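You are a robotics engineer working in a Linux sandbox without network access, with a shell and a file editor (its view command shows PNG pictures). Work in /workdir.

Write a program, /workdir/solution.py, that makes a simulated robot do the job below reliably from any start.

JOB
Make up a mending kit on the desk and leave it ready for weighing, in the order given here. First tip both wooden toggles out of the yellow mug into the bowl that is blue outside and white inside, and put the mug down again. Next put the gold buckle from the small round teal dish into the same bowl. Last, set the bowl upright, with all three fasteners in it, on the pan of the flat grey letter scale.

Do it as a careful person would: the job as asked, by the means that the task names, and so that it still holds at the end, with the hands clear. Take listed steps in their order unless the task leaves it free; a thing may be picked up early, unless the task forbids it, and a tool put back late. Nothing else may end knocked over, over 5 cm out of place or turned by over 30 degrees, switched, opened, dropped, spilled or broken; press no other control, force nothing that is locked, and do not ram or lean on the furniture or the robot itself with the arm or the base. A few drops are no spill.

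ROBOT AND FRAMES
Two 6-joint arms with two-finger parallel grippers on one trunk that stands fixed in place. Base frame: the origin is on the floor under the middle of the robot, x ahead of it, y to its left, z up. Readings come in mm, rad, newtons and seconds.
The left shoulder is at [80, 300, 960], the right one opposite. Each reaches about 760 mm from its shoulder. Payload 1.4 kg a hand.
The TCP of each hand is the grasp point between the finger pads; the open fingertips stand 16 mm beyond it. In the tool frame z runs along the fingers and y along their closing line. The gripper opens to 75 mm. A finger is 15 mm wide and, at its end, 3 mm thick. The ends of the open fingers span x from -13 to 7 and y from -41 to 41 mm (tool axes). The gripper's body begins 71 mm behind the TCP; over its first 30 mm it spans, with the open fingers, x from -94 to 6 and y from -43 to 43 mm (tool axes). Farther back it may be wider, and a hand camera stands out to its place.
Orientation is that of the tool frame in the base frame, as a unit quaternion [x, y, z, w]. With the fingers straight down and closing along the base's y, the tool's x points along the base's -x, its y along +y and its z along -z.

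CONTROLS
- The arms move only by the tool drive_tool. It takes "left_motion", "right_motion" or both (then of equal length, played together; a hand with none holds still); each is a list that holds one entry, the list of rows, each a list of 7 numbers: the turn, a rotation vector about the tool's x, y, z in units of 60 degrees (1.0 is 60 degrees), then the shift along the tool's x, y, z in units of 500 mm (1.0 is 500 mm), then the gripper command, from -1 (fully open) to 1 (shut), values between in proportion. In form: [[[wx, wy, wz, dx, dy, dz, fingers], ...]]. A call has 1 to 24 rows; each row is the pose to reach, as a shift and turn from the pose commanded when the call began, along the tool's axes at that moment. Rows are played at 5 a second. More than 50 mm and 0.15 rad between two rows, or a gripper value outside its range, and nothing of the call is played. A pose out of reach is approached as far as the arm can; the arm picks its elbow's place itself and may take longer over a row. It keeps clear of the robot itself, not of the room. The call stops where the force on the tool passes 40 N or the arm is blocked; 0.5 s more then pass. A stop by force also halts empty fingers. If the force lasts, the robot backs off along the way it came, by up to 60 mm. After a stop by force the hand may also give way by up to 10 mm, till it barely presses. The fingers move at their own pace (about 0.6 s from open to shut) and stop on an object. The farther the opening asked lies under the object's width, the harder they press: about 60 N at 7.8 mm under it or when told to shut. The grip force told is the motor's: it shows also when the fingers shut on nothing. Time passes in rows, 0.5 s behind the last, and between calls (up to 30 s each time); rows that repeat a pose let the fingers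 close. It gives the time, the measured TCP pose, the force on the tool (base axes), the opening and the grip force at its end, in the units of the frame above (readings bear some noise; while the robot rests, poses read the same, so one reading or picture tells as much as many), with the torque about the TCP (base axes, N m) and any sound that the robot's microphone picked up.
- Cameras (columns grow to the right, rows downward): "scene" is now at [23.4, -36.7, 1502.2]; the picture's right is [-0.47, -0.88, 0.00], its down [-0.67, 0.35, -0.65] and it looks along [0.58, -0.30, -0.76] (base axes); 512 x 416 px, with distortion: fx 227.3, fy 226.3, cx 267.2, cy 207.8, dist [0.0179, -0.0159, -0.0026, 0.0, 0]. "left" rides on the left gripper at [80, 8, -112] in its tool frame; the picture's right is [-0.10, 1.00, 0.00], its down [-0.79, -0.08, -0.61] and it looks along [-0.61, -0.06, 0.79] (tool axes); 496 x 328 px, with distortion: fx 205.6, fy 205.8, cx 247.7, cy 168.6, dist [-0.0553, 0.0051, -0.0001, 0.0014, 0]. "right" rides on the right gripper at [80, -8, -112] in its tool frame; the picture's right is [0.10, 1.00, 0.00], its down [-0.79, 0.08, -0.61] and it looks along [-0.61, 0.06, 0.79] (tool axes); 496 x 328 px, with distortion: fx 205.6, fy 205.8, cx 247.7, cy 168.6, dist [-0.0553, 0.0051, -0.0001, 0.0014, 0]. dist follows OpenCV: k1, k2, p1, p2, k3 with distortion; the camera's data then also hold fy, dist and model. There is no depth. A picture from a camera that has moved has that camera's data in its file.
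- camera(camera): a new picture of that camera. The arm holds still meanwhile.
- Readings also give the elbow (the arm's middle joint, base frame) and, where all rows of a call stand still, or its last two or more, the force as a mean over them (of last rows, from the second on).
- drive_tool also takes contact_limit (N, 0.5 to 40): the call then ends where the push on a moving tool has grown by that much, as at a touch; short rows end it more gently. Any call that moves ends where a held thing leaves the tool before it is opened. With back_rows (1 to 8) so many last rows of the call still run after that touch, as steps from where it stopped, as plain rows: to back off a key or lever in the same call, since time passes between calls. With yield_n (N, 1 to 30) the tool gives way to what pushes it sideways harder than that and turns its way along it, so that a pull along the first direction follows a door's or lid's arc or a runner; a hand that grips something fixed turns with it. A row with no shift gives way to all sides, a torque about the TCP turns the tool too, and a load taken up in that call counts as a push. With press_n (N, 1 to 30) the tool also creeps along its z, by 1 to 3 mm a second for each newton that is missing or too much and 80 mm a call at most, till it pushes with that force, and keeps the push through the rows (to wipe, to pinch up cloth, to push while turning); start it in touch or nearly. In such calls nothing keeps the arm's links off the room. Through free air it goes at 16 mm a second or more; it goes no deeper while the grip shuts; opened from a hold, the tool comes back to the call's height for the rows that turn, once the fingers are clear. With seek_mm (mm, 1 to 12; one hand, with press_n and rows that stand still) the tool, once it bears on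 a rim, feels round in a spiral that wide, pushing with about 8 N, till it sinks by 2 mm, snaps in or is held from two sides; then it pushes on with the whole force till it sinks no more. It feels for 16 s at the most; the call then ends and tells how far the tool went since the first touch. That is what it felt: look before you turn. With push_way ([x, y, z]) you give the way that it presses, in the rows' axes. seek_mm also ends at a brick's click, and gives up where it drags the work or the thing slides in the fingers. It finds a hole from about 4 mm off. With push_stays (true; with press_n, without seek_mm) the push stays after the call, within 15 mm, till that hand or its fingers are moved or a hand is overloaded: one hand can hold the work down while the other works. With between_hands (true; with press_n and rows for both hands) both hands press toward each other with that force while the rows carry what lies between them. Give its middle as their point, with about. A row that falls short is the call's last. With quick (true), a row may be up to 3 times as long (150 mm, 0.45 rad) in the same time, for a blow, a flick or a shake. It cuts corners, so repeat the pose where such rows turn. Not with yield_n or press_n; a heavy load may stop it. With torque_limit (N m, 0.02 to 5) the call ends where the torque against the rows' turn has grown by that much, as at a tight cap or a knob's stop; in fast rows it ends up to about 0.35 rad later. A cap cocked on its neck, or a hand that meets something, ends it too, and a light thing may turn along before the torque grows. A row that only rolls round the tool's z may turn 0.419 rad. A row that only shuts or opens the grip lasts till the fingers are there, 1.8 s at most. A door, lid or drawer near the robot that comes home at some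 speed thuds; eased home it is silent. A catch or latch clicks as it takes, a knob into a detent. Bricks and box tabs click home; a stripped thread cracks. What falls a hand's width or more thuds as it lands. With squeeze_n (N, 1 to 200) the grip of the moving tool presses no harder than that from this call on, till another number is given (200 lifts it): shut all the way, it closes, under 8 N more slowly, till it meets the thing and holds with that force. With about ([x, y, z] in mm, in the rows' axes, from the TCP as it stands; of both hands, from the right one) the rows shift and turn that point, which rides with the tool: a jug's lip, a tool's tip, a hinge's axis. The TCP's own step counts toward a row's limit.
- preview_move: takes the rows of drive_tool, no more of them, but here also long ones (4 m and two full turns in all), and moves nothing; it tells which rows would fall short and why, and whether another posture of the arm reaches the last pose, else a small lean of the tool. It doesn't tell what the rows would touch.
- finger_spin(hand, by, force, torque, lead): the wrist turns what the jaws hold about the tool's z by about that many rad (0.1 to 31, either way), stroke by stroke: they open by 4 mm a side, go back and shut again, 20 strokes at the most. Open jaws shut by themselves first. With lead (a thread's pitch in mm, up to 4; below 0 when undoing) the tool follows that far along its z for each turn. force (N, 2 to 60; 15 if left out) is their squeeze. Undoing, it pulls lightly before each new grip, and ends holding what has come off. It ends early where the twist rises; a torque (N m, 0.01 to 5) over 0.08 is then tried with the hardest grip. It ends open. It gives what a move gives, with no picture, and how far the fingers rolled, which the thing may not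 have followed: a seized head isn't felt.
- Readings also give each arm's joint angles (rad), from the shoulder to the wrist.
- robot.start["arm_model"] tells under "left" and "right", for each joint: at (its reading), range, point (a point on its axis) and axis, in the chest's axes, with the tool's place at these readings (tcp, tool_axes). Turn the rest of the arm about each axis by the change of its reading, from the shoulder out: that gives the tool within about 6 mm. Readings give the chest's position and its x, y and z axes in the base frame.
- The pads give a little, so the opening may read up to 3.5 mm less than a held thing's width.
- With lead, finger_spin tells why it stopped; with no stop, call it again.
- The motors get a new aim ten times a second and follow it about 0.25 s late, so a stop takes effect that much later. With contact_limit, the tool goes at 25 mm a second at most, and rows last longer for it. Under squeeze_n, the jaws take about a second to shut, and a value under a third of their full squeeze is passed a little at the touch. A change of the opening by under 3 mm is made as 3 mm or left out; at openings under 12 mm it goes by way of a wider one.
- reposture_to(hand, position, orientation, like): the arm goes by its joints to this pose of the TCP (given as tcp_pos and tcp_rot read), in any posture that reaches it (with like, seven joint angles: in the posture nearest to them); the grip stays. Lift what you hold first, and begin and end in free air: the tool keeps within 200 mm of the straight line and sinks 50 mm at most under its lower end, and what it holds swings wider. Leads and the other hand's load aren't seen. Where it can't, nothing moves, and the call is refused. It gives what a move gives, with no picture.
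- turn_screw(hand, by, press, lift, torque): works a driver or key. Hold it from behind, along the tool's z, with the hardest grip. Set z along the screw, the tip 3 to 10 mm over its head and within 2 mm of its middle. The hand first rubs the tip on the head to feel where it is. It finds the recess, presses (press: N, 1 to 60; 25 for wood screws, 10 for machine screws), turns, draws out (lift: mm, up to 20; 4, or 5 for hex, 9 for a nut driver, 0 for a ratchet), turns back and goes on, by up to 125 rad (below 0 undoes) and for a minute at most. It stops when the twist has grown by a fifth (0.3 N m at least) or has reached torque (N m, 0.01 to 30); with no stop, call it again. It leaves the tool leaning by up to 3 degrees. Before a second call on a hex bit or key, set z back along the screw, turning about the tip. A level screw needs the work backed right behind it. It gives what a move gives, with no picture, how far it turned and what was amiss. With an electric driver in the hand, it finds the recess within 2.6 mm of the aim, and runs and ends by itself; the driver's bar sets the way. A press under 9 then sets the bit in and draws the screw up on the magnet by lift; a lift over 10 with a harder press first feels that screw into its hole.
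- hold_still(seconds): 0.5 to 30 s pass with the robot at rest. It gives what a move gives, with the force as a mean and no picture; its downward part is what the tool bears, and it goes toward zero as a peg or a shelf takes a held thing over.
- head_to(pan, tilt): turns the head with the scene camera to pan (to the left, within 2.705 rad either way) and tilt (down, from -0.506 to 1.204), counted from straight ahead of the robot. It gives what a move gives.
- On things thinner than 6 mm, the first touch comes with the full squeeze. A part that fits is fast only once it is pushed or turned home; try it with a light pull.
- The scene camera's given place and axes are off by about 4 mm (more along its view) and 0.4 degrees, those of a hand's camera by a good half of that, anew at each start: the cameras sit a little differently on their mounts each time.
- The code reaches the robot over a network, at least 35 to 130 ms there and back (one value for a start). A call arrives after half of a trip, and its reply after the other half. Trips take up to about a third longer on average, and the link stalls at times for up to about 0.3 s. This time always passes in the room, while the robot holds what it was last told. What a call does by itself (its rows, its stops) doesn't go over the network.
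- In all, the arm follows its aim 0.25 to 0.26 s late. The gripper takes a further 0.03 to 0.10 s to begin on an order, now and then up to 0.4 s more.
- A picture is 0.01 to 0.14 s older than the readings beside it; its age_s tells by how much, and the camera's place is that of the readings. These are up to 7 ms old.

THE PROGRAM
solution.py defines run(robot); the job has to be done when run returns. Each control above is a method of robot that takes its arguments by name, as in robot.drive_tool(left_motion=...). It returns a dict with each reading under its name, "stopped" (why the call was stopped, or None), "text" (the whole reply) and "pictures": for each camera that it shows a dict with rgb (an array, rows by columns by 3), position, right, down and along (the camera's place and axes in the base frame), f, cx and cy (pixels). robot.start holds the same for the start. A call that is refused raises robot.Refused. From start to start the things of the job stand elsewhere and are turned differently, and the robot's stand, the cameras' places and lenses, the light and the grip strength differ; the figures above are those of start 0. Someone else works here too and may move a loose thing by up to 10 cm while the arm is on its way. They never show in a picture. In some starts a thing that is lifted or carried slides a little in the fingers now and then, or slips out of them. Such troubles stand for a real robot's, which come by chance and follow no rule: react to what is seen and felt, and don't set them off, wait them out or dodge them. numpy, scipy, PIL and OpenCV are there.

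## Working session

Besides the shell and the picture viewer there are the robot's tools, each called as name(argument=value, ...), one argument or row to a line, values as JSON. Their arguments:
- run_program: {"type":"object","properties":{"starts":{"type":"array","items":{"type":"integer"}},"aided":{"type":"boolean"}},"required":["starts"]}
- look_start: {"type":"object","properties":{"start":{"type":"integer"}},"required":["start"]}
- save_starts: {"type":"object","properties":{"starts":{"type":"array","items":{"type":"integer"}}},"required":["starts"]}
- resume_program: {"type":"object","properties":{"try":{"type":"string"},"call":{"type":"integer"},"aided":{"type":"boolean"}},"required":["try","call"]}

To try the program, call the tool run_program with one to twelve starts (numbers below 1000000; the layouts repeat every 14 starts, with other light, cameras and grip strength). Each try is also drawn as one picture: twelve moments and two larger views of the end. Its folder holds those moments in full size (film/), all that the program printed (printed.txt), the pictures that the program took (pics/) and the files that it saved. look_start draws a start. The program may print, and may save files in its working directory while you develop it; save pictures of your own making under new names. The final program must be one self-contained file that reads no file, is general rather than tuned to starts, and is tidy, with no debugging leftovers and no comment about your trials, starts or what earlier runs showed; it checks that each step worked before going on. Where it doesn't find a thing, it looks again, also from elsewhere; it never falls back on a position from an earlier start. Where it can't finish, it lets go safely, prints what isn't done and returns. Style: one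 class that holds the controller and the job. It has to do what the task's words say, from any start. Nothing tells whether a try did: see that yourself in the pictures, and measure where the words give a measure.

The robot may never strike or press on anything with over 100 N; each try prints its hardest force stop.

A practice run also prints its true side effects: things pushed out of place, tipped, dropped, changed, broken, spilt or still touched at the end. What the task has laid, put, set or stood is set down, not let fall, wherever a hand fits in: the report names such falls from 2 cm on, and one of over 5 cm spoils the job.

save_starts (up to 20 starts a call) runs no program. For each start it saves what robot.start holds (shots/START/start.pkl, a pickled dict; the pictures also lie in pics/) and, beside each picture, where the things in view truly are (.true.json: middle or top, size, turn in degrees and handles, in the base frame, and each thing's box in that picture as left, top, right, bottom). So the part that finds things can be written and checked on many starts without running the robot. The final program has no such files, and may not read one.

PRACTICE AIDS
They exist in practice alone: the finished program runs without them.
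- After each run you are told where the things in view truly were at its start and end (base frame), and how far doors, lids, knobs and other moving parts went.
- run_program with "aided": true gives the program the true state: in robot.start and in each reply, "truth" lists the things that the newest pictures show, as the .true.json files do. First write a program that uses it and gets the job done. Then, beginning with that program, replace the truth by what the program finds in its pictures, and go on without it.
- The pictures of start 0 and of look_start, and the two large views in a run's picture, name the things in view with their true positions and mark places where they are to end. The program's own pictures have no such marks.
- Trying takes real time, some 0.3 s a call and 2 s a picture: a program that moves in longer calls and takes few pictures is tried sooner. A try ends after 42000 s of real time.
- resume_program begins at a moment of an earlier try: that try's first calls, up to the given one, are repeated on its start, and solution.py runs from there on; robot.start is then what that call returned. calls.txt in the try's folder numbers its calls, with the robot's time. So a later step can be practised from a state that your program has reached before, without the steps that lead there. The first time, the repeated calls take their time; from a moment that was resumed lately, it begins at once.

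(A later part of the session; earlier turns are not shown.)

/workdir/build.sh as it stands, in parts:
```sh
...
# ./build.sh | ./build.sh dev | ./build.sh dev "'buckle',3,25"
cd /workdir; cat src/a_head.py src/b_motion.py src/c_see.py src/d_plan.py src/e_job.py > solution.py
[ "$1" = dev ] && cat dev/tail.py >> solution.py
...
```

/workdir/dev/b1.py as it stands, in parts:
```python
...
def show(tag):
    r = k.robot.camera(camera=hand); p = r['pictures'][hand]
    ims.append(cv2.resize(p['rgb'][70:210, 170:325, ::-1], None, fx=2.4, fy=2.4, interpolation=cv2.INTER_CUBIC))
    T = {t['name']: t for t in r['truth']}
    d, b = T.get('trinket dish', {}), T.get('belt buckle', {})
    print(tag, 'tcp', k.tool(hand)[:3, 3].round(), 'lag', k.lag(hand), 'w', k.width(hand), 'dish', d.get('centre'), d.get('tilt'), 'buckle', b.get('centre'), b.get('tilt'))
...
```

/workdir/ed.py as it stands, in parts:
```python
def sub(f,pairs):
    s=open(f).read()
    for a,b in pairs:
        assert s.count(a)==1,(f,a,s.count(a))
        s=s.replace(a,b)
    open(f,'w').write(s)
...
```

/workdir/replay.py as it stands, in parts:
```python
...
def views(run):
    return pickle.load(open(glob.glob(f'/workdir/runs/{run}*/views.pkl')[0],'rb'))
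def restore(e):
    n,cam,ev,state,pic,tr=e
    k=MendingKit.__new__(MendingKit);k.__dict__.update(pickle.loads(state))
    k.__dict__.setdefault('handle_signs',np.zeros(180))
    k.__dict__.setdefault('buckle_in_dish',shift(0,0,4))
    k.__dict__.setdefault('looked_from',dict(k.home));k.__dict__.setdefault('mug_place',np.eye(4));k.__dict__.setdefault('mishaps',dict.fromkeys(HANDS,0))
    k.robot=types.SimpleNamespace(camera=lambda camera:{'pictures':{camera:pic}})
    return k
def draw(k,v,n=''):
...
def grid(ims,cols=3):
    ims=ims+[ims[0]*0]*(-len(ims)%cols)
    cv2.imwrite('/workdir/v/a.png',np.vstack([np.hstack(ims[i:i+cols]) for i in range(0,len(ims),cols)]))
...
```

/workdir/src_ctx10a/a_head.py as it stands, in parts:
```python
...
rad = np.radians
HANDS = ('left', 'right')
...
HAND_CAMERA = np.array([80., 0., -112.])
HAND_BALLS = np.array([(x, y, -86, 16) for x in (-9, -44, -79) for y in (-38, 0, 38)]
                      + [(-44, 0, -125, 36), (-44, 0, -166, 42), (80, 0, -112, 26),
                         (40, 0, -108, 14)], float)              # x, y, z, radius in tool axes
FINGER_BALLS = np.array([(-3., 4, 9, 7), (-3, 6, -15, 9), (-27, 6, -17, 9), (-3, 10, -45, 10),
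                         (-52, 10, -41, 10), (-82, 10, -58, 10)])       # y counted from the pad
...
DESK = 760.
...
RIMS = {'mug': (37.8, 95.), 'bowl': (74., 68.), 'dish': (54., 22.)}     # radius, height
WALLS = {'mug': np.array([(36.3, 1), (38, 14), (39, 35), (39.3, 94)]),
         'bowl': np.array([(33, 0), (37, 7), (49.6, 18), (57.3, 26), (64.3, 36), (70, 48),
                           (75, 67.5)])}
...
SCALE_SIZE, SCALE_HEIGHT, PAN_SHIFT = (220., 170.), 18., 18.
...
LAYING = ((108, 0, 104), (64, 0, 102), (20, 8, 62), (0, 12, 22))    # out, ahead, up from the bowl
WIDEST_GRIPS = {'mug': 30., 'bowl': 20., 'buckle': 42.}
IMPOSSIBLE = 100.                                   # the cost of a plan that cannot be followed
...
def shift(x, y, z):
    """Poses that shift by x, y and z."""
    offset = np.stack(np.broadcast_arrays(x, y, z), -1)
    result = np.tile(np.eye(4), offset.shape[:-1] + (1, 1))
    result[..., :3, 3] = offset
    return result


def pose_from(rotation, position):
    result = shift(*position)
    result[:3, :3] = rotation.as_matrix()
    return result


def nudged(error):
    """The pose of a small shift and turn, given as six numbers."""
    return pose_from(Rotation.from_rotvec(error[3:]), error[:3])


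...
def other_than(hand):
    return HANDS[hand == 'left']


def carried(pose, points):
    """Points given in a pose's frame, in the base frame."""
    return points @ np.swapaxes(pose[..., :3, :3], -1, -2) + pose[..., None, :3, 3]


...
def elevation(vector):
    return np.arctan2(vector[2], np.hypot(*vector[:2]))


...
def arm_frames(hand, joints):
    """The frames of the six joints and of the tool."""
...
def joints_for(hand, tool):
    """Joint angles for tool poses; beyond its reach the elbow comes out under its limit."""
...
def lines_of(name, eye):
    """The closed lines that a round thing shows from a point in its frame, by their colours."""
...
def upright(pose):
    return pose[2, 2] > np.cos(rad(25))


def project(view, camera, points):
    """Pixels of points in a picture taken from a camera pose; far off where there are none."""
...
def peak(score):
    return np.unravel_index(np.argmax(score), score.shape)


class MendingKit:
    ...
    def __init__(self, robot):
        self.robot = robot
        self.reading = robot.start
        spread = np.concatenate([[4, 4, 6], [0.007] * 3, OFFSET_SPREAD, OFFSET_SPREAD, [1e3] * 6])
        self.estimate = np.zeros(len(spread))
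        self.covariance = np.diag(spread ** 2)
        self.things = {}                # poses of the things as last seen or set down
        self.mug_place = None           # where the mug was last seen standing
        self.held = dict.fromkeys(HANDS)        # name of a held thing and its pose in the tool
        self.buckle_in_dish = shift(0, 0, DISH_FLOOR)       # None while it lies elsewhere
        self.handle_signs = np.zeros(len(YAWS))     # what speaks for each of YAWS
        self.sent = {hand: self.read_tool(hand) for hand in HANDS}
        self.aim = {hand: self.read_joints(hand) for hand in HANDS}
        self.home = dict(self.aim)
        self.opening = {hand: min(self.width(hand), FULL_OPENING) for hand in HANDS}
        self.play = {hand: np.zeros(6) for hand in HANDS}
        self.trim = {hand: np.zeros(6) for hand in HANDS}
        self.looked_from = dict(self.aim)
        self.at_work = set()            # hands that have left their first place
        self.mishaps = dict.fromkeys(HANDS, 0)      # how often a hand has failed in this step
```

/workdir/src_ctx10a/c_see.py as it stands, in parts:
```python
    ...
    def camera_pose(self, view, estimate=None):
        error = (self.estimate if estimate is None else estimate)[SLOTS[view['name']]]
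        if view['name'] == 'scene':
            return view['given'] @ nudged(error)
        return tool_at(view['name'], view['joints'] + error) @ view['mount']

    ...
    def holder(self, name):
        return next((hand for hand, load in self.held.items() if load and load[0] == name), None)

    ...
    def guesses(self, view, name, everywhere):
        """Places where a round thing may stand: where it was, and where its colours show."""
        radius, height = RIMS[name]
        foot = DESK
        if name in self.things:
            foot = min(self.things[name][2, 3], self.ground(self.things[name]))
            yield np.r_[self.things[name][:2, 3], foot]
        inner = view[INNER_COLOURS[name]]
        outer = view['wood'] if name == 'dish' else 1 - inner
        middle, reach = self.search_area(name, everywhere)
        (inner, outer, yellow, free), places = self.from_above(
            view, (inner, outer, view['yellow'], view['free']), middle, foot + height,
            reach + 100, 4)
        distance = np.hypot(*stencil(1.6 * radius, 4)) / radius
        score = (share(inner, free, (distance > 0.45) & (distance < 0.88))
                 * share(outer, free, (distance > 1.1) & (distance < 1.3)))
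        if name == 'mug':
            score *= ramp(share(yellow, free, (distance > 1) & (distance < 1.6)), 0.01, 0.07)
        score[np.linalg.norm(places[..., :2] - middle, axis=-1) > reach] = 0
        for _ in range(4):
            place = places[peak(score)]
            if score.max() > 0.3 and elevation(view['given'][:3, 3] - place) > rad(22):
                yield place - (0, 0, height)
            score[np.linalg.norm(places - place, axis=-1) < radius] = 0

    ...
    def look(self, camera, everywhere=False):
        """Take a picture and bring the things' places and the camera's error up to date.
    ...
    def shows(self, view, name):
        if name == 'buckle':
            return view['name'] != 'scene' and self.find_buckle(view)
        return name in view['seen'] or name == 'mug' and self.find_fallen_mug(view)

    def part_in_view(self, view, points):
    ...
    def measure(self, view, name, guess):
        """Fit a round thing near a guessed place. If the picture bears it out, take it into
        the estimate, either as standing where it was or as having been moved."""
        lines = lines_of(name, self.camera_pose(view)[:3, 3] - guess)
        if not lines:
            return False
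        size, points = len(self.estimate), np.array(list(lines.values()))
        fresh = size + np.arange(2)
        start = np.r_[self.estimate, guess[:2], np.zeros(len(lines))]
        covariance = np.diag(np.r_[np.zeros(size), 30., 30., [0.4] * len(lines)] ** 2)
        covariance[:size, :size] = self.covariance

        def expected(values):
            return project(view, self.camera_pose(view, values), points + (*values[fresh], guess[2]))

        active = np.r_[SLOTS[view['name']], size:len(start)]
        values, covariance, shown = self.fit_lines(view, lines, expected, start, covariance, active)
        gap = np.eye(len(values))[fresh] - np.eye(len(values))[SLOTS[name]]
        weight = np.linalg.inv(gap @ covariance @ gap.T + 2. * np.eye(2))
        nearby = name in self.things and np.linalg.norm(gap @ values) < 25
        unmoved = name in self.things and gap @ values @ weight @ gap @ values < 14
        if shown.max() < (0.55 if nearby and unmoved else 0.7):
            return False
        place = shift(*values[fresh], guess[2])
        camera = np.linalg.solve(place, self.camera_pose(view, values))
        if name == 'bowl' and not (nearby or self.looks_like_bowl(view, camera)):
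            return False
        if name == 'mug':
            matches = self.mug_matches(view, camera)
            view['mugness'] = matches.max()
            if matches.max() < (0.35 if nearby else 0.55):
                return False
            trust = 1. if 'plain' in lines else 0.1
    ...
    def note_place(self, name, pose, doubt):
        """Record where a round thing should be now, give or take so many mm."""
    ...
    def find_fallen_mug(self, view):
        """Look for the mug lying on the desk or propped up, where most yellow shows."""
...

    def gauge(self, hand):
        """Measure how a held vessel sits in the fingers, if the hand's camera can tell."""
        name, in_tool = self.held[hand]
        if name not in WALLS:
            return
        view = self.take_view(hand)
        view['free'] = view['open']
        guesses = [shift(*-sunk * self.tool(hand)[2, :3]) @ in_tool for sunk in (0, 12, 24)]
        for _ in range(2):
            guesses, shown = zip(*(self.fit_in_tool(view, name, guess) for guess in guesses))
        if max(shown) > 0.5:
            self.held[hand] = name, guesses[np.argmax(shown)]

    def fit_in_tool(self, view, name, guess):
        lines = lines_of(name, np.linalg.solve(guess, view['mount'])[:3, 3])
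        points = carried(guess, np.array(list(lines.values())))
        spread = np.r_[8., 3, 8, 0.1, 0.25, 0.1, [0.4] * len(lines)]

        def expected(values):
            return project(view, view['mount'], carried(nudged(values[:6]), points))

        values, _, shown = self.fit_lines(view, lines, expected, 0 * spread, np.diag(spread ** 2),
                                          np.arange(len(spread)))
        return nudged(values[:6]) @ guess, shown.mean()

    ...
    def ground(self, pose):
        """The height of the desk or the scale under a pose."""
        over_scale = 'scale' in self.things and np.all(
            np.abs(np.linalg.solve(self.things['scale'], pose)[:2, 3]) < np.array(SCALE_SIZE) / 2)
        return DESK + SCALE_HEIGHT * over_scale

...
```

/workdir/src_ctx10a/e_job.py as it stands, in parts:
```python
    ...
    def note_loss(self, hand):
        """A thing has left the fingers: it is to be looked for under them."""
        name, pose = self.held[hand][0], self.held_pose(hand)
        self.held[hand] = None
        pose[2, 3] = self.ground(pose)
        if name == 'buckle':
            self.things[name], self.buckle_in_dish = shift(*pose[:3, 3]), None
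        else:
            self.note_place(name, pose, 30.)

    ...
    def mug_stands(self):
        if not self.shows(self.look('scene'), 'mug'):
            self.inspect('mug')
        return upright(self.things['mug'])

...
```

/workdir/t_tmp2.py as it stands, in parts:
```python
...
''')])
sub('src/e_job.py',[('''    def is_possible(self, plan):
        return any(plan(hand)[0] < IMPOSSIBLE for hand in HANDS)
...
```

```bash
cd /workdir; cat > t_tmp.py <<'E'
from replay import *
for d in sorted(glob.glob('runs/03[345]*/log.pkl')):
    run=d.split('/')[1]
    L=pickle.load(open(d,'rb'));V=views(run)
    last=None
    for e in V:
        k=restore(e);h=k.holder('buckle')
        if h: last=(e,k,h)
    if not last: continue
    e,k,h=last;S=k.sent[h];out=[]
    for j in range(e[0],e[0]+4):
        n,kw,o=L[j]
        if n!='drive_tool': continue
        r=np.array(kw[h+'_motion'][0])[-1]
        S=S@nudged(np.r_[r[3:6]*500,r[:3]*rad(60)])
        T=pose_from(Rotation.from_quat(o[h+'_tcp_rot']),o[h+'_tcp_pos'])
        b=[t['centre'][2] for t in o.get('truth') or [] if 'buckle' in t['name']]
        if j in (e[0]+1,e[0]+2): out.append(f"{len(kw[h+'_motion'][0])} {(T-S)[:3,3].round()} {np.degrees(joints_for(h,T)-joints_for(h,S)).round(1)} b{b}")
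    print(run,*out)
E
python3 t_tmp.py
```

```text
033_start183 10 [3. 0. 9.] [ 0.3 -1.3  1.  -1.1  0.2  0.3] b[782.0] 3 [3. 0. 9.] [ 0.3 -1.4  1.  -0.9  0.2  0.4] b[770.0]
033_start184 10 [0. 1. 6.] [ 0.2 -1.1  1.  -0.9  0.3 -0.4] b[783.0] 3 [ 2. -0.  6.] [ 0.1 -0.8  0.1 -0.   0.1 -0.1] b[770.0]
033_start185 10 [ 4. -1. 11.] [ 0.1 -1.3  0.5 -1.   0.   0.1] b[790.0] 3 [ 2. -0.  8.] [ 0.2 -1.1  0.4 -0.5  0.2  0.3] b[777.0]
033_start188 10 [ 8. -1. 15.] [ 0.4 -1.6 -0.  -0.6  0.   0.2] b[790.0] 3 [ 8. -1. 14.] [ 0.3 -1.5  0.  -0.7 -0.4  0.2] b[781.0]
033_start189 10 [ 3. -0.  8.] [ 0.3 -1.1  0.5 -0.7  0.3 -0.2] b[783.0] 3 [3. 1. 4.] [ 0.3 -0.4 -0.1  0.   0.3  0. ] b[770.0]
033_start192 10 [2. 1. 5.] [ 0.2 -0.9  0.6 -0.5  0.   0.4] b[780.0] 3 [2. 0. 4.] [ 0.2 -0.5  0.1 -0.1 -0.   0.3] b[770.0]
034_start181 10 [2. 1. 5.] [ 0.4 -0.7  0.3 -0.2  0.7  0.4] b[790.0] 3 [2. 1. 5.] [ 0.4 -0.8  0.3 -0.3  0.6  0.3] b[770.0]
034_start186 10 [ 4. -0.  9.] [ 0.3 -1.1  0.2 -0.7  0.9 -0.1] b[793.0] 3 [ 4. -0.  9.] [ 0.3 -1.   0.  -0.4  0.9  0.1] b[781.0]
034_start200 10 [-0. -0.  3.] [ 0.3 -0.8  0.7 -0.5  0.8  0.4] b[783.0] 3 [-1. -1.  1.] [-0.1 -0.5  0.6 -0.4 -0.1 -0.2] b[770.0]
034_start214 10 [ 3. -1.  9.] [ 0.1 -1.3  0.6 -0.7  0.7 -0.4] b[794.0] 3 [ 1. -1.  5.] [ 0.1 -0.7  0.3 -0.4  0.4 -0.4] b[778.0]
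035_start196 10 [-0. -0.  3.] [ 0.1 -0.8  0.9 -1.   0.3  0.3] b[782.0] 3 [-0.  1.  2.] [ 0.1 -0.5  0.5 -0.5  0.1  0.2] b[776.0]
035_start198 10 [ 5. -6. 18.] [ 0.2 -2.1  0.4 -1.4  0.7 -0.5] b[793.0] 3 [ 7. -7. 20.] [ 0.3 -2.1  0.  -1.3  1.  -0.6] b[778.0]
035_start199 10 [ 2. -0.  6.] [ 0.2 -0.8  0.4 -0.4  0.3  0.1] b[780.0] 3 [ 2. -0.  6.] [ 0.2 -0.8  0.4 -0.5  0.4  0.2] b[770.0]
035_start201 10 [ 4.  0. 13.] [ 0.4 -1.6  0.9 -0.7  0.4 -0.1] b[794.0] 3 [ 4.  0. 13.] [ 0.4 -1.6  0.8 -0.6  0.4 -0.1] b[781.0]
035_start228 10 [-1.  1.  2.] [ 0.2 -0.7  1.  -0.8  0.2  0. ] b[787.0] 3 [-1.  1.  1.] [ 0.2 -0.7  0.9 -0.8  0.  -0. ] b[770.0]
```

```bash
cd /workdir && cat > t_tmp.py <<'E'
from replay import *
def apart(o,h):
    T={x:pose_from(Rotation.from_quat(o[x+'_tcp_rot']),o[x+'_tcp_pos']) for x in HANDS}
    *frames,tool=arm_frames(h,joints_for(h,T[h]))
    elbow,wrist=frames[2][None,:3,3],frames[3][None,:3,3]
    finger = FINGER_BALLS + (0, o[h+'_gripper_width'] / 2, 0, 0)
    balls=np.vstack([HAND_BALLS,finger,finger*(1,-1,1,1)])
    body=np.concatenate([carried(tool,balls[:,:3]),wrist,(elbow+wrist)/2]);radii=np.r_[balls[:,3],42,45]
    oh=other_than(h)
    *frames,tool=arm_frames(oh,joints_for(oh,T[oh]))
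    others = np.vstack([carried(tool, np.array([(0, 0, -20), (-44, 0, -110), HAND_CAMERA])),frames[3][:3, 3], frames[2][:3, 3]])
    a=np.linalg.norm(body[:,None]-others,axis=-1)-(65,90,45,70,80)-radii[:,None]
    return a.min().round(),peak(-a),np.degrees(joints_for(oh,T[oh])).round()
for run,i,h in (('035_start201',49,'right'),('023_start133',81,'right')):
    L=pickle.load(open(f'runs/{run}/log.pkl','rb'));print(run,apart(L[i-1][2],h))
for d in sorted(glob.glob('runs/0[23][0-9]*/log.pkl')):
    L=pickle.load(open(d,'rb'))
    r=[(apart(o,list(kw)[0].split('_')[0])[:2],i+1) for i,(n,kw,o) in enumerate(L) if n=='drive_tool']
    if r and min(r)[0][0]<45: print(d,min(r))
E
python3 t_tmp.py | sed 's/np.int64//g;s/np.float64//g'
```

```text
035_start201 ((25.0), ((10), (1)), array([-11.,   7., 119.,  54.,  -0., -11.]))
023_start133 ((-19.0), ((18), (0)), array([-7., 27., 94., 60.,  0., -0.]))
runs/021_start118/log.pkl (((7.0), ((24), (1))), 5)
runs/021_start123/log.pkl (((34.0), ((8), (1))), 39)
runs/021_start124/log.pkl (((24.0), ((8), (1))), 42)
runs/021_start125/log.pkl (((15.0), ((24), (1))), 3)
runs/023_start127/log.pkl (((21.0), ((24), (1))), 61)
runs/023_start133/log.pkl (((-23.0), ((18), (0))), 133)
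runs/025_start128/log.pkl (((7.0), ((8), (1))), 39)
runs/025_start133/log.pkl (((18.0), ((8), (0))), 49)
runs/025_start141/log.pkl (((17.0), ((24), (1))), 59)
runs/026_start142/log.pkl (((11.0), ((8), (1))), 41)
runs/026_start146/log.pkl (((19.0), ((6), (1))), 29)
runs/026_start147/log.pkl (((21.0), ((8), (0))), 47)
runs/026_start149/log.pkl (((44.0), ((24), (1))), 73)
runs/027_start151/log.pkl (((35.0), ((10), (2))), 40)
runs/027_start152/log.pkl (((13.0), ((8), (1))), 57)
runs/027_start153/log.pkl (((16.0), ((6), (1))), 19)
runs/028_start151/log.pkl (((1.0), ((24), (1))), 107)
runs/028_start152/log.pkl (((22.0), ((8), (1))), 46)
runs/028_start155/log.pkl (((2.0), ((18), (0))), 115)
runs/029_start160/log.pkl (((20.0), ((24), (1))), 5)
runs/029_start161/log.pkl (((24.0), ((18), (0))), 50)
runs/029_start163/log.pkl (((43.0), ((24), (1))), 68)
runs/029_start165/log.pkl (((44.0), ((8), (2))), 40)
runs/029_start166/log.pkl (((8.0), ((8), (1))), 72)
runs/029_start167/log.pkl (((1.0), ((6), (1))), 61)
runs/029_start169/log.pkl (((28.0), ((24), (1))), 61)
runs/029_start170/log.pkl (((7.0), ((8), (1))), 45)
runs/032_start174/log.pkl (((13.0), ((24), (1))), 7)
runs/033_start181/log.pkl (((22.0), ((0), (1))), 19)
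runs/033_start183/log.pkl (((28.0), ((24), (1))), 64)
runs/033_start184/log.pkl (((27.0), ((24), (1))), 65)
runs/033_start186/log.pkl (((-1.0), ((16), (1))), 133)
runs/033_start188/log.pkl (((14.0), ((24), (1))), 5)
runs/034_start181/log.pkl (((27.0), ((24), (1))), 3)
runs/035_start201/log.pkl (((10.0), ((6), (1))), 53)
```

```bash
cd /workdir && cat > t_tmp.py <<'E'
from replay import *
def chain(o,h,end):
    T=pose_from(Rotation.from_quat(o[h+'_tcp_rot']),o[h+'_tcp_pos'])
    *f,tool=arm_frames(h,joints_for(h,T))
    return np.linspace(f[4][:3,3],carried(tool,np.array([end]))[0],12),np.linspace(f[3][:3,3],f[4][:3,3],6),np.linspace(f[2][:3,3],f[3][:3,3],12)
def d(o,end):
    a,b=chain(o,'left',end),chain(o,'right',end)
    return np.array([[np.linalg.norm(x[:,None]-y,axis=-1).min() for y in b] for x in a]).round()
A=[]
for f in sorted(glob.glob('runs/0[23][0-9]*/log.pkl')):
    for i,(n,kw,o) in enumerate(pickle.load(open(f,'rb'))):
        if n=='drive_tool': A.append((f[5:17],i+1,'other arm' in o['text'],o))
for end in ((0,0,0.),(-44,0,-60.)):
    print(end)
    R=[(d(o,end),r,i,bad) for r,i,bad,o in A]
    for m,r,i,bad in R:
        if bad: print(' bad',r,i,m.ravel())
    seen=set()
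    for m,r,i,bad in sorted(R,key=lambda x:x[0].min()):
        if r not in seen and len(seen)<7: seen.add(r);print('  ',r,i,bad,m.ravel())
E
python3 t_tmp.py
```

```text
(0, 0, 0.0)
 bad 023_start133 81 [126. 138. 168. 162. 161. 169. 202. 173. 173.]
 bad 023_start133 106 [127. 138. 166. 162. 160. 168. 203. 173. 173.]
 bad 023_start133 133 [122. 136. 166. 159. 158. 167. 199. 171. 171.]
 bad 023_start133 156 [124. 137. 166. 160. 159. 167. 201. 171. 171.]
 bad 023_start133 180 [125. 138. 167. 160. 159. 168. 200. 172. 172.]
 bad 035_start201 49 [155. 155. 155. 172. 155. 155. 213. 171. 171.]
   023_start133 133 True [122. 136. 166. 159. 158. 167. 199. 171. 171.]
   028_start155 121 False [130. 236. 302. 250. 268. 316. 297. 298. 326.]
   029_start167 56 False [132. 198. 227. 164. 198. 207. 210. 217. 207.]
   033_start181 19 False [141. 181. 197. 184. 186. 194. 222. 213. 197.]
   027_start153 7 False [144. 216. 218. 215. 230. 213. 264. 264. 213.]
   033_start186 133 False [147. 189. 239. 173. 189. 235. 207. 207. 237.]
   035_start201 53 False [150. 150. 159. 151. 148. 148. 175. 149. 149.]
(-44, 0, -60.0)
 bad 023_start133 81 [130. 147. 169. 162. 161. 169. 202. 173. 173.]
 bad 023_start133 106 [131. 147. 168. 162. 160. 168. 203. 173. 173.]
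 bad 023_start133 133 [126. 145. 167. 159. 158. 167. 199. 171. 171.]
 bad 023_start133 156 [128. 146. 167. 160. 159. 167. 201. 171. 171.]
 bad 023_start133 180 [128. 146. 168. 160. 159. 168. 200. 172. 172.]
 bad 035_start201 49 [156. 155. 155. 172. 155. 155. 213. 171. 171.]
   023_start133 128 False [121. 151. 180. 150. 153. 173. 170. 155. 155.]
   035_start201 89 False [136. 199. 244. 184. 204. 234. 212. 214. 234.]
   029_start167 62 False [141. 158. 172. 183. 183. 169. 226. 218. 173.]
   028_start151 158 False [145. 205. 250. 192. 210. 239. 218. 219. 239.]
   029_start166 84 False [145. 191. 253. 146. 181. 227. 168. 176. 211.]
   028_start155 73 False [148. 206. 264. 152. 197. 238. 181. 192. 225.]
   033_start186 133 False [149. 189. 239. 177. 189. 235. 207. 207. 237.]
```

```bash
cd /workdir && cat > t_tmp.py <<'E'
from ed import *
sub('src/c_see.py',[
('''        """Places where a round thing may stand: where it was, and where its colours show."""
        radius, height = RIMS[name]
        foot = DESK
        if name in self.things:
            foot = min(self.things[name][2, 3], self.ground(self.things[name]))
            yield np.r_[self.things[name][:2, 3], foot]
''','''        """Poses in which a round thing may stand: as it was, and where its colours show."""
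        (radius, height), foot = RIMS[name], DESK
        if name in self.things:
            last = self.things[name]
            foot = self.ground(last) if last[2, 3] > DESK + SCALE_HEIGHT - 3 else DESK
            yield last if name == 'bowl' and last[2, 2] < 1 else shift(*last[:2, 3], foot)
'''),
('''                yield place - (0, 0, height)
''','''                yield shift(*place[:2], foot)
'''),
('''        """Fit a round thing near a guessed place. If the picture bears it out, take it into
        the estimate, either as standing where it was or as having been moved."""
        lines = lines_of(name, self.camera_pose(view)[:3, 3] - guess)
        if not lines:
            return False
        size, points = len(self.estimate), np.array(list(lines.values()))
        fresh = size + np.arange(2)
        start = np.r_[self.estimate, guess[:2], np.zeros(len(lines))]
''','''        """Fit a round thing near a guessed pose. If the picture bears it out, take it into
        the estimate, either as standing where it was or as having been moved."""
        lines = lines_of(name, np.linalg.solve(guess, self.camera_pose(view))[:3, 3])
        if not lines:
            return False
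        size, stance = len(self.estimate), shift(*-guess[:2, 3], 0) @ guess
        fresh, points = size + np.arange(2), carried(stance, np.array(list(lines.values())))
        start = np.r_[self.estimate, guess[:2, 3], np.zeros(len(lines))]
'''),
('''points + (*values[fresh], guess[2]))
''','''points + (*values[fresh], 0))
'''),
('''        place = shift(*values[fresh], guess[2])
''','''        place = shift(*values[fresh], 0) @ stance
'''),
('''        return name in view['seen'] or name == 'mug' and self.find_fallen_mug(view)
''','''        return (name in view['seen'] or name == 'mug' and self.find_fallen_mug(view)
                or name == 'bowl' and self.bowl_slipped and self.find_leaning_bowl(view))
'''),
('''    def gauge(self, hand):
''','''    def find_leaning_bowl(self, view):
        """Look for the bowl propped on something, near its last place."""
        pose = self.things['bowl']
        for _ in range(2):
            change, shown = self.fit_pose(view, np.linalg.solve(pose, self.camera_pose(view)),
                                          'bowl', np.eye(4), (25, 25, 6, 0.2, 0.2, 0.01))
            pose = pose @ change
        if shown < 0.7 or not rad(5) < np.arccos(pose[2, 2]) < rad(40):
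            return False
        self.note_place('bowl', pose, 10.)
        self.things['bowl'] = pose
        return True

    def gauge(self, hand):
'''),
('''            guesses, shown = zip(*(self.fit_in_tool(view, name, guess) for guess in guesses))
''','''            guesses, shown = zip(*(self.fit_pose(view, view['mount'], name, guess, HOLD_SPREAD)
                                   for guess in guesses))
'''),
('''    def fit_in_tool(self, view, name, guess):
        lines = lines_of(name, np.linalg.solve(guess, view['mount'])[:3, 3])
        points = carried(guess, np.array(list(lines.values())))
        spread = np.r_[8., 3, 8, 0.1, 0.25, 0.1, [0.4] * len(lines)]

        def expected(values):
            return project(view, view['mount'], carried(nudged(values[:6]), points))
''','''    def fit_pose(self, view, camera, name, guess, spread):
        """Shift and turn a vessel's guessed pose, within a spread, till the picture shows it so.
        Gives that pose and the share of its lines that the picture bears out."""
        lines = lines_of(name, np.linalg.solve(guess, camera)[:3, 3])
        if not lines:
            return guess, 0.
        points = carried(guess, np.array(list(lines.values())))
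        spread = np.r_[spread, [0.4] * len(lines)]

        def expected(values):
            return project(view, camera, carried(nudged(values[:6]), points))
'''),
])
sub('src/a_head.py',[
('''WIDEST_GRIPS =''','''HOLD_SPREAD = (8, 3, 8, 0.1, 0.25, 0.1)             # of a held thing's shift and turn in the tool
WIDEST_GRIPS ='''),
('''        self.held = dict''','''        self.bowl_slipped = False       # whether the bowl has left the fingers unasked
        self.held = dict'''),
])
sub('src/e_job.py',[
('''        self.held[hand] = None
        pose[2, 3] = self.ground(pose)
''','''        self.held[hand] = None
        self.bowl_slipped |= name == 'bowl'
        pose[2, 3] = self.ground(pose)
''')])
sub('replay.py',[("    k.robot=types","    k.__dict__.setdefault('bowl_slipped',False)\n    k.robot=types")])
E
python3 t_tmp.py; cat > t_lean.py <<'E'
from replay import *
V=views('035_start198');k0=None;ims=[]
for e in V:
    if e[0]<95 or e[0]>140: continue
    k=restore(e);k.bowl_slipped=True
    if k0:
        for a in('things','estimate','covariance'):setattr(k,a,getattr(k0,a))
    v=k.look(e[1],e[2]);s=k.shows(v,'bowl');k0=k;P=k.things['bowl']
    print(e[0],e[1],'bowl' in v['seen'],s,v.get('fit'),(P@shift(0,0,34))[:3,3].round(),P[:2,2],np.degrees(np.arccos(P[2,2])).round(),k.things['dish'][:2,3].round())
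    if e[0] in(95,107,110,113,114,117):
        if s:v['seen'].add('bowl')
        ims.append(draw(k,v,e[0]))
grid(ims)
print([t['centre'] for t in V[0][5] if 'dish' in t['name']])
E
python3 t_lean.py
```

```text
95 scene False True [0.78] [511.  63. 796.] [-0.23  0.01] 13.0 [319. 117.]
96 left False False [0.] [511.  63. 796.] [-0.23  0.01] 13.0 [318. 118.]
97 right True True [0.   0.41] [503.  63. 796.] [-0.23  0.01] 13.0 [319. 118.]
99 scene True True [0.99] [516.  56. 796.] [-0.23  0.01] 13.0 [324. 113.]
101 scene True True [1.] [520.  61. 796.] [-0.23  0.01] 13.0 [329. 116.]
103 scene True True [0.76] [522.  59. 796.] [-0.23  0.01] 13.0 [331. 115.]
107 left True True [0.  0.5] [520.  60. 796.] [-0.23  0.01] 13.0 [330. 115.]
108 scene True True [1.01] [520.  60. 796.] [-0.23  0.01] 13.0 [329. 115.]
110 left True True [0.06 0.15] [519.  60. 796.] [-0.23  0.01] 13.0 [329. 116.]
111 scene True True [1.01] [520.  60. 796.] [-0.23  0.01] 13.0 [329. 116.]
113 left True True [0.74 0.72] [518.  59. 796.] [-0.23  0.01] 13.0 [329. 116.]
114 scene True True [1.01] [519.  60. 796.] [-0.23  0.01] 13.0 [329. 116.]
117 left True True [0.   0.76] [516.  59. 796.] [-0.23  0.01] 13.0 [327. 117.]
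118 scene True True [1.01] [518.  61. 796.] [-0.23  0.01] 13.0 [328. 117.]
125 scene True True [1.] [519.  62. 796.] [-0.23  0.01] 13.0 [328. 116.]
128 left True True [0. 0.] [519.  62. 796.] [-0.23  0.01] 13.0 [328. 116.]
129 scene True True [1.] [519.  61. 796.] [-0.23  0.01] 13.0 [328. 116.]
131 left True True [0. 0.] [519.  61. 796.] [-0.23  0.01] 13.0 [329. 116.]
132 scene True True [1.01] [520.  61. 796.] [-0.23  0.01] 13.0 [329. 116.]
134 left True True [0.89 0.66] [519.  60. 796.] [-0.23  0.01] 13.0 [329. 117.]
135 scene True True [1.01] [519.  61. 796.] [-0.23  0.01] 13.0 [328. 117.]
138 left True True [0.  0.8] [517.  60. 796.] [-0.23  0.01] 13.0 [328. 117.]
139 scene True True [1.01] [518.  61. 796.] [-0.23  0.01] 13.0 [328. 117.]
[[338.0, 114.0, 771.0]]
```

```bash
cd /workdir && cat > t_tmp.py <<'E'
from ed import *
sub('src/c_see.py',[
('''            foot = self.ground(last) if last[2, 3] > DESK + SCALE_HEIGHT - 3 else DESK
''','''            foot = self.ground(last) if last[2, 3] > DESK or name in self.slipped else DESK
'''),
('''name == 'bowl' and self.bowl_slipped and self''','''name == 'bowl' and name in self.slipped and self'''),
('''        """Look for the bowl propped on something, near its last place."""
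''','''        """Look for the bowl near its last place, propped up with its foot's edge on the desk."""
'''),
('''(25, 25, 6, 0.2, 0.2, 0.01))
            pose = pose @ change
''','''(25, 25, 3, 0.2, 0.2, 0.01))
            pose = pose @ change
            pose[2, 3] = DESK + WALLS['bowl'][0, 0] * np.hypot(*pose[:2, 2])
'''),
('''not rad(5) < np.arccos(pose[2, 2]) < rad(40)''','''not rad(50) < elevation(pose[:3, 2]) < rad(85)'''),
])
sub('src/a_head.py',[
('''        self.bowl_slipped = False       # whether the bowl has left the fingers unasked
''','''        self.slipped = set()            # things that have left the fingers unasked
'''),
])
sub('src/e_job.py',[
('''        self.bowl_slipped |= name == 'bowl'
''','''        self.slipped.add(name)
'''),
('''        if not self.shows(self.look('scene'), 'mug'):
''','''        if not (self.shows(self.look('scene'), 'mug') and upright(self.things['mug'])):
''')])
sub('replay.py',[("'bowl_slipped',False","'slipped',set()")])
sub('t_lean.py',[("k.bowl_slipped=True","k.slipped={'bowl'}")])
E
python3 t_tmp.py; python3 t_lean.py | head -12; ./build.sh dev "'bowl',12,22"
```

```text
95 scene False True [0.78] [509.  62. 801.] [-0.23  0.01] 13.0 [319. 117.]
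96 left False False [0.] [509.  62. 801.] [-0.23  0.01] 13.0 [318. 118.]
97 right True True [0.   0.38] [504.  61. 801.] [-0.23  0.01] 13.0 [319. 118.]
99 scene True True [0.99] [513.  56. 801.] [-0.23  0.01] 13.0 [324. 113.]
101 scene True True [1.03] [517.  60. 801.] [-0.23  0.01] 13.0 [329. 116.]
103 scene True True [0.68] [519.  58. 801.] [-0.23  0.01] 13.0 [331. 114.]
107 left True True [0. 0.] [516.  59. 801.] [-0.23  0.01] 13.0 [330. 115.]
108 scene True True [1.03] [517.  59. 801.] [-0.23  0.01] 13.0 [329. 115.]
110 left True True [0. 0.] [517.  59. 801.] [-0.23  0.01] 13.0 [329. 115.]
111 scene True True [1.04] [517.  59. 801.] [-0.23  0.01] 13.0 [329. 115.]
113 left True True [0.79 0.81] [515.  60. 801.] [-0.23  0.01] 13.0 [329. 116.]
114 scene True True [1.04] [516.  60. 801.] [-0.23  0.01] 13.0 [329. 116.]
1726 solution.py
```

run_program(
  starts=[198],
  aided=true,
)

```text
start 198: the program ran to its end; ended at 223 s after 150 calls; force stops 0; side effects: none; picture: runs/036_start198/film.png
truly, at the start (base frame, mm): mug middle [581.0, -204.0, 807.0], turned -140.0 degrees; cereal bowl middle [411.0, -40.0, 794.0], turned -62.0 degrees; belt buckle middle [338.0, 114.0, 766.0], turned -140.0 degrees; letter scale pan top [703.0, 5.0, 778.0], turned -140.0 degrees; thread spool middle [372.0, 338.0, 787.0], turned -97.0 degrees; sewing machine switch middle [406.0, 347.0, 795.0], turned to -0.0 degrees (shut 0.0, open 20.0); stitch selector middle [396.0, 380.0, 965.0], turned to -0.0 degrees (shut 0.0, open 70.0); empty bobbin middle [317.0, 396.0, 766.0], turned -140.0 degrees; handwheel middle [498.0, 375.0, 975.0], turned to -0.0 degrees (shut 0.0, open 360.0); trinket dish middle [338.0, 114.0, 771.0], turned -140.0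 degrees; sewing machine middle [365.0, 534.0, 926.0], turned -50.0 degrees; letter scale tare button middle [595.0, 49.0, 779.0], slid to -0.0 (shut 0.0, open 2.0); stapler middle [743.0, 270.0, 776.0], turned -130.0 degrees; stapler arm middle [742.0, 268.0, 801.0], turned to -0.0 degrees (shut 0.0, open 9.0); letter scale middle [692.0, 18.0, 769.0], turned -140.0 degrees
truly, at the end (base frame, mm): mug middle [578.0, -210.0, 807.0], turned -141.0 degrees; cereal bowl middle [646.0, 2.0, 812.0], turned -25.0 degrees; wooden toggle middle [649.0, 13.0, 791.0], turned -167.0 degrees; wooden toggle middle [637.0, -21.0, 793.0], turned -21.0 degrees; belt buckle middle [664.0, -10.0, 793.0], turned 67.0 degrees; letter scale pan top [704.0, 5.0, 778.0], turned -140.0 degrees; thread spool middle [372.0, 338.0, 787.0], turned -97.0 degrees; sewing speed dial middle [396.0, 380.0, 875.0], turned to 0.0 degrees (shut 0.0, open 70.0); stitch selector middle [396.0, 380.0, 965.0], turned to -0.0 degrees (shut 0.0, open 70.0); empty bobbin middle [317.0, 396.0, 766.0], turned -140.0 degrees; letter scale tare button middle [595.0, 49.0, 779.0], slid to -0.0 (shut 0.0, open 2.0); trinket dish middle [338.0, 115.0, 771.0], turned -140.0 degrees; letter scale middle [692.0, 19.0, 769.0], turned -140.0 degrees; handwheel middle [498.0, 375.0, 975.0], turned to -0.0 degrees (shut 0.0, open 360.0); sewing machine middle [365.0, 534.0, 926.0], turned -50.0 degrees; charger contact 1 middle [864.0, -134.0, 790.0], slid to -0.0 (shut 0.0, open 4.0)
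truly, parts that move: sewing machine switch turns from 0 (shut) to 20 (open) degrees: -0 at the start, -0 to -0 on the way, -0 at the end; stitch selector turns from 0 (shut) to 70 (open) degrees: -0 at the start, -0 to -0 on the way, -0 at the end; handwheel turns from 0 (shut) to 360 (open) degrees: -0 at the start, -0 to -0 on the way, -0 at the end; letter scale tare button slides from 0 (shut) to 2 (open) mm: -0 at the start, -0 to -0 on the way, -0 at the end; stapler arm turns from 0 (shut) to 9 (open) degrees: -0 at the start, -0 to -0 on the way, -0 at the end; charger contact 1 slides from 0 (shut) to 4 (open) mm: -0 at the start, -0 to -0 on the way, -0 at the end; charger contact 2 slides from 0 (shut) to 4 (open) mm: -0 at the start, -0 to -0 on the way, -0 at the end; sewing speed dial turns from 0 (shut) to 70 (open) degrees: 0 at the start, 0 to 0 on the way, 0 at the end
DROP bowl row 13 [551. -46. 797.] tilt 1
Trouble: test drop
Trouble: the bowl has slid in the fingers
The mending kit stands on the scale.
```

```bash
cd /workdir && sed -n '/PICK bowl/,$p' runs/036_start198/log.txt | cut -c1-170
```

```text
PICK bowl t 120.1
#76 look left: bowl[-15.  -1.] mug[-10.  -1.]+3deg (mugness 0.84)
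#77 settle left [-0.4  0.2 -2. ] -> [-0.4  0.2 -2. ] in 0 tcp [397.  46. 860.]
#78 look scene: bowl[-14.  -2.] dish[-15.  -1.] mug[-11.   0.]+3deg scale[-15.   0.] (scale 0.79) (mugness 0.75)
#79 look left: bowl[-14.  -2.]
#81 fingers left 46 -> 45.9 err [-0.9 -0.3 -2.6] -> [-0.3  0.6 -2.4] F [1.2, -2.1, -1.9]
#82 settle left [-0.7 -1.6  0.7] -> [-0.7 -1.6  0.7] in 0 tcp [425.  20. 813.]
#83 fingers left 0 -> 10.7 err [-0.7 -1.6  0.7] -> [-0.3 -2.1  0.6] F [-2.0, 1.6, 1.0]
  INHAND #84 bowl tilt-off 2 loc [  8. -52.  34.] w 10.7
#85 GAUGE [ 0. -0. -0.] [0. 0. 0.] tcp at [29. 64. 52.] [0.29] tilt 1 true 3
#85 settle left [-3.1  1.3 -5.7] -> [-3.1  1.3 -5.7] in 0 tcp [423.  23. 831.]
  offsets left [-1.2  1.5 -1.2  4.8 -2.4  0.5] lean 45 w 10.7
  INHAND #86 bowl tilt-off 6 loc [ 21. -51.  47.] w 4.7
  INHAND #87 bowl tilt-off -2 loc [ 49. -37.  56.] w 44.7
LET GO 87
#88 fingers left 0 -> 0.0 err [ 6.2 -4.2  9.4] -> [ 8.8 -6.7 13.8] F [-0.9, 0.4, -1.0]
#93 look scene: bowl[-14.  -3.] dish[-15.  -2.] mug[-11.   0.]+3deg scale[-15.  -6.] (scale 0.83) (mugness 0.76)
#96 look right: bowl[-13.  -2.] mug[-11.  -1.]+3deg (mugness 0.97)
#97 look scene: bowl[-13.  -3.] dish[-15.  -2.] mug[-10.  -0.]+3deg scale[-72.  -4.] (scale 0.70) (mugness 0.77)
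PICK bowl t 154.2
#99 look right: bowl[-16.  -6.] mug[-8.  1.]+3deg (mugness 0.96)
#100 settle right [-2.9 -0.3 -5.6] -> [-0.4 -1.  -1.5] in 1 tcp [473.   2. 886.]
#102 look scene: dish[-15.  -2.] (scale 0.36)
#103 look right: bowl[-15.  -4.]
#105 fingers right 46 -> 45.8 err [ 0.  -2.3  3.6] -> [-0.1 -2.1  3.6] F [-3.8, -2.7, -0.8]
#106 settle right [ 0.4 -0.1  3.7] -> [-0.   0.7  0.8] in 2 tcp [499.  13. 831.]
  MOVED #109 bowl [-5. -8.  0.] tcp-to-it 88
  MOVED #109 buckle [-2. -6. -1.] tcp-to-it 113
#109 fingers right 0 -> 9.6 err [-0.   0.7  0.8] -> [-0.5  0.8  0.5] F [-4.6, -3.2, 0.0]
  INHAND #110 bowl tilt-off 3 loc [ 37. -63.  74.] w 2.6
#111 GAUGE [-19.   2. -24.] [ 3. -0. -6.] tcp at [-49.  60.  81.] [0.96] tilt 6 true 4
LET GO 111
  INHAND #112 bowl tilt-off -2 loc [ 36. -63.  73.] w 2.6
#112 fingers right 0 -> 2.6 err [4.8 1.5 7.2] -> [4.7 1.6 7.2] F [0.0, 0.2, -2.2]
  INHAND #113 bowl tilt-off 4 loc [ 39. -59.  80.] w 2.5
#115 fingers right 12 -> 12.5 err [-0.9 -0.9 -1.3] -> [-1.9 -0.6 -1.4] F [-2.0, -2.2, -1.0]
#116 fingers right 46 -> 45.5 err [-1.9 -0.6 -1.4] -> [-1.6 -0.5 -0.6] F [-3.2, -3.3, -1.2]
#121 look scene: bowl[-26.  -2.] dish[-13.  -2.] mug[-9.  0.]+3deg scale[-13.  -3.] (scale 0.84) (mugness 0.76)
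#124 look right: bowl[-11.   2.] dish[-12.  -2.] mug[-11.   1.]+3deg (mugness 0.96)
#125 look scene: bowl[-12.  -2.] dish[-13.  -1.] mug[-10.  -0.]+3deg scale[-70.  -4.] (scale 0.71) (mugness 0.74)
PICK bowl t 191.2
#127 look right: bowl[-11.  -1.] mug[-11.  -1.]+3deg (mugness 0.97)
#128 settle right [-1.1  1.  -0.2] -> [-1.1  1.  -0.2] in 0 tcp [470.   3. 869.]
#129 look scene: dish[-13.  -1.] (scale 0.44)
#130 look right: bowl[-11.   0.] dish[-13.  -2.]
#132 fingers right 46 -> 45.5 err [-0.4  0.3  0.4] -> [-0.3  0.1  0.3] F [-0.7, -0.5, -0.1]
#133 settle right [0.2 0.1 2.2] -> [0.2 0.1 2.2] in 0 tcp [497.  11. 814.]
#134 fingers right 0 -> 10.9 err [0.2 0.1 2.2] -> [1.7 2.4 2.9] F [-3.0, -1.4, 1.9]
  INHAND #135 bowl tilt-off 2 loc [  8. -72.  41.] w 10.9
#136 GAUGE [-2. -0. -1.] [-0. -2. -1.] tcp at [-47.  52.  54.] [1.0] tilt 3 true 3
#136 settle right [-3.3 -2.5 -9. ] -> [-0.6  0.5 -0.6] in 1 tcp [496.  12. 836.]
  offsets right [-0.2  1.  -0.4  3.8  0.2 -0.9] lean 32 w 10.9
#138 settle right [-0.6  0.3  4.5] -> [-1.  -0.9 -0.8] in 1 tcp [567.  25. 853.]
#140 look scene: dish[-13.  -1.] (scale 0.66)
#141 GAUGE [ 0.  2. -2.] [-0.  0. -0.] tcp at [-49.  53.  55.] [0.23] tilt 0 true 1
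#145 fingers right 21 -> 20.9 err [-0.7  0.2 -1.4] -> [-0.5  0.1 -1.3] F [-6.0, -4.4, 0.5]
#146 fingers right 46 -> 45.9 err [-0.5  0.1 -1.3] -> [-0.6  0.2 -1.2] F [-2.3, -1.1, 0.9]
#149 look right: bowl[-9.  0.]
#150 look scene: bowl[-12.  -1.] dish[-13.  -1.] mug[-10.   0.]+5deg (scale 0.67) (mugness 0.74)
END t 222.2 calls 150
```

```bash
cd /workdir && python3 replay.py 036_start198:93,97,125,140,150,103
```

```text
036_start198 93 {'scale', 'bowl', 'mug', 'dish'}
036_start198 97 {'scale', 'bowl', 'mug', 'dish'}
036_start198 103 {'bowl'}
036_start198 125 {'scale', 'bowl', 'mug', 'dish'}
036_start198 140 {'dish'}
036_start198 150 {'bowl', 'mug', 'dish'}
```

View /workdir/v/a.png

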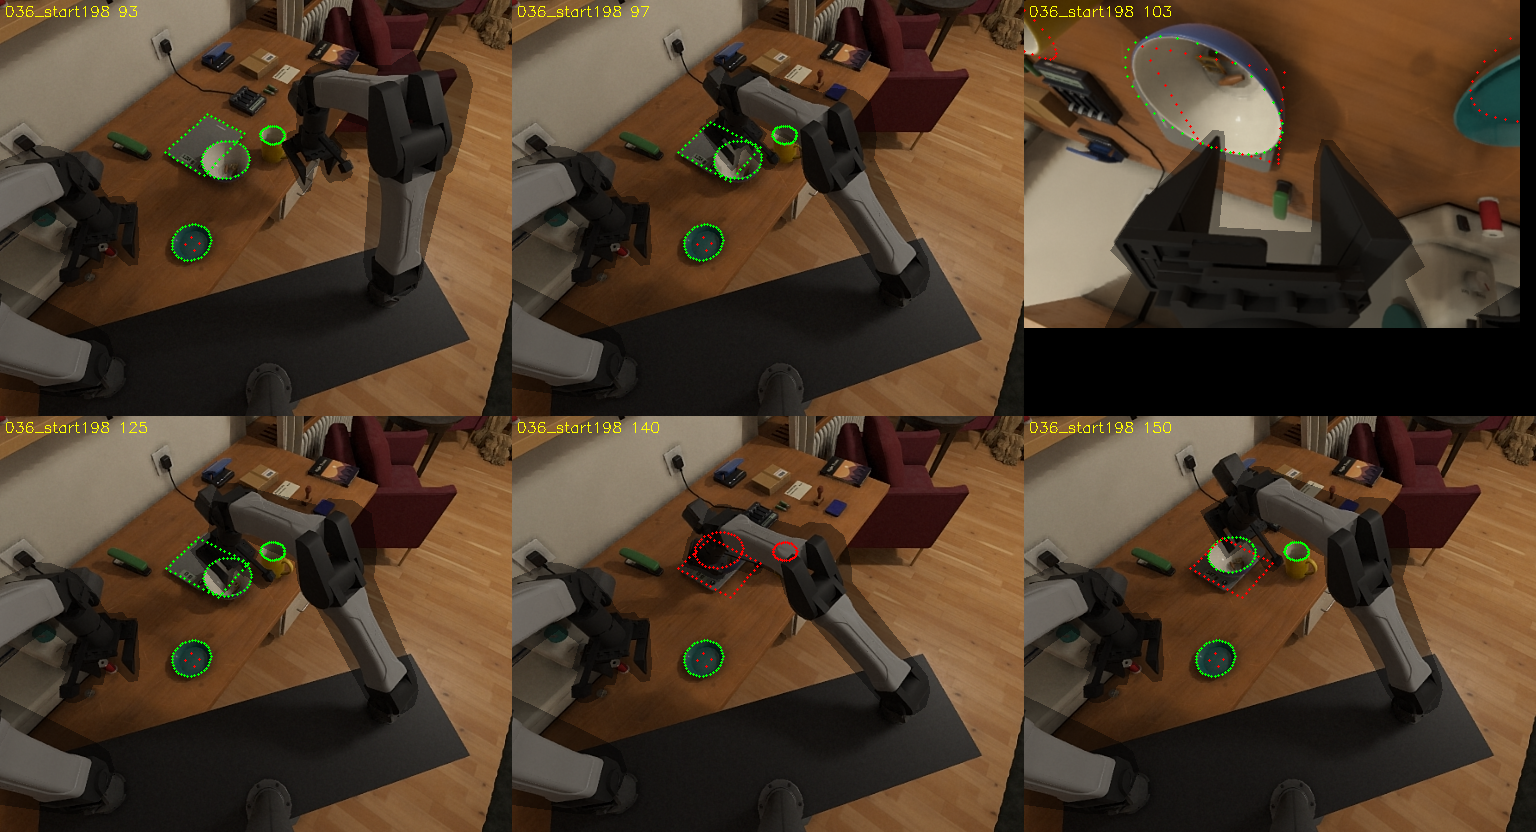

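```bash
cd /workdir && grep -h "MOVED.*\(scale\|dish\)" runs/0[23]*/log.txt | head; grep -c "" t_all.py; cat t_all.py; for f in runs/0[23]*/log.txt; do grep -o "scale\[[^]]*\]" $f | tr -d 'scale[]' | awk -v f=$f '{d=sqrt($1*$1+$2*$2); if(d>m)m=d} END{if(m>22)print f,m}'; done
```

```text
  MOVED #133 scale [28. -6.  0.] tcp-to-it 149
  MOVED #134 scale [17. -3.  0.] tcp-to-it 153
  MOVED #135 scale [17. -3.  0.] tcp-to-it 161
  MOVED #136 scale [12. -2.  0.] tcp-to-it 165
  MOVED #49 dish [7. 2. 0.] tcp-to-it 12
  MOVED #50 dish [ 2. -7.  0.] tcp-to-it 14
  MOVED #87 dish [ 3. -3. 11.] tcp-to-it 85
  MOVED #92 dish [ 5.  8. -3.] tcp-to-it 90
  MOVED #93 dish [-4.  0. -5.] tcp-to-it 97
21
# replay of all recent runs: reports looks whose estimate is far from the truth
from t_seq import *
from multiprocessing import Pool
def one(run):
    o=[];n=0
    for e,k,v in seq(run):
        T={t['name']:t for t in e[5] or []};E={}
        for name in v['seen']:
            t=T.get(N[name])
            if t is None or k.holder(name):continue
            p=k.pan() if name=='scale' else k.things[name][:3,3]
            c=np.array((t.get('centre') or t['top'])[:2],float);y=rad(t.get('yaw',0))
            if name=='mug':c-=19*np.array([np.cos(y),np.sin(y)])
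            n+=1
            if np.linalg.norm(p[:2]-c)>24 or name=='mug' and abs(wrapped(bearing_of(k.things[name][:,0])-y))>.3:o.append(f'{e[0]}{e[1][0]}:{name}{(p[:2]-c).round()}')
    return run,n,o
if __name__=='__main__':
    R=[d.split('/')[1] for p in sys.argv[1:] for d in sorted(glob.glob(f'runs/{p}*/views.pkl'))]
    res=Pool(4).map(one,R);print(len(R),'runs',sum(r[1] for r in res),'sightings')
    for run,n,o in res:
        if o:print(run,len(o),*o[:4])
runs/021_start116/log.txt 22.0227
runs/021_start125/log.txt 44.0114
runs/023_start130/log.txt 26.3059
runs/025_start144/log.txt 23.1948
runs/026_start158/log.txt 23.0868
runs/027_start153/log.txt 36.0555
runs/028_start154/log.txt 39.1152
runs/029_start167/log.txt 41.7732
runs/034_start181/log.txt 42.107
runs/034_start186/log.txt 29.0689
runs/034_start200/log.txt 27.2029
runs/034_start214/log.txt 26
runs/035_start201/log.txt 34.7131
runs/035_start228/log.txt 28.2843
runs/036_start198/log.txt 72.111
```

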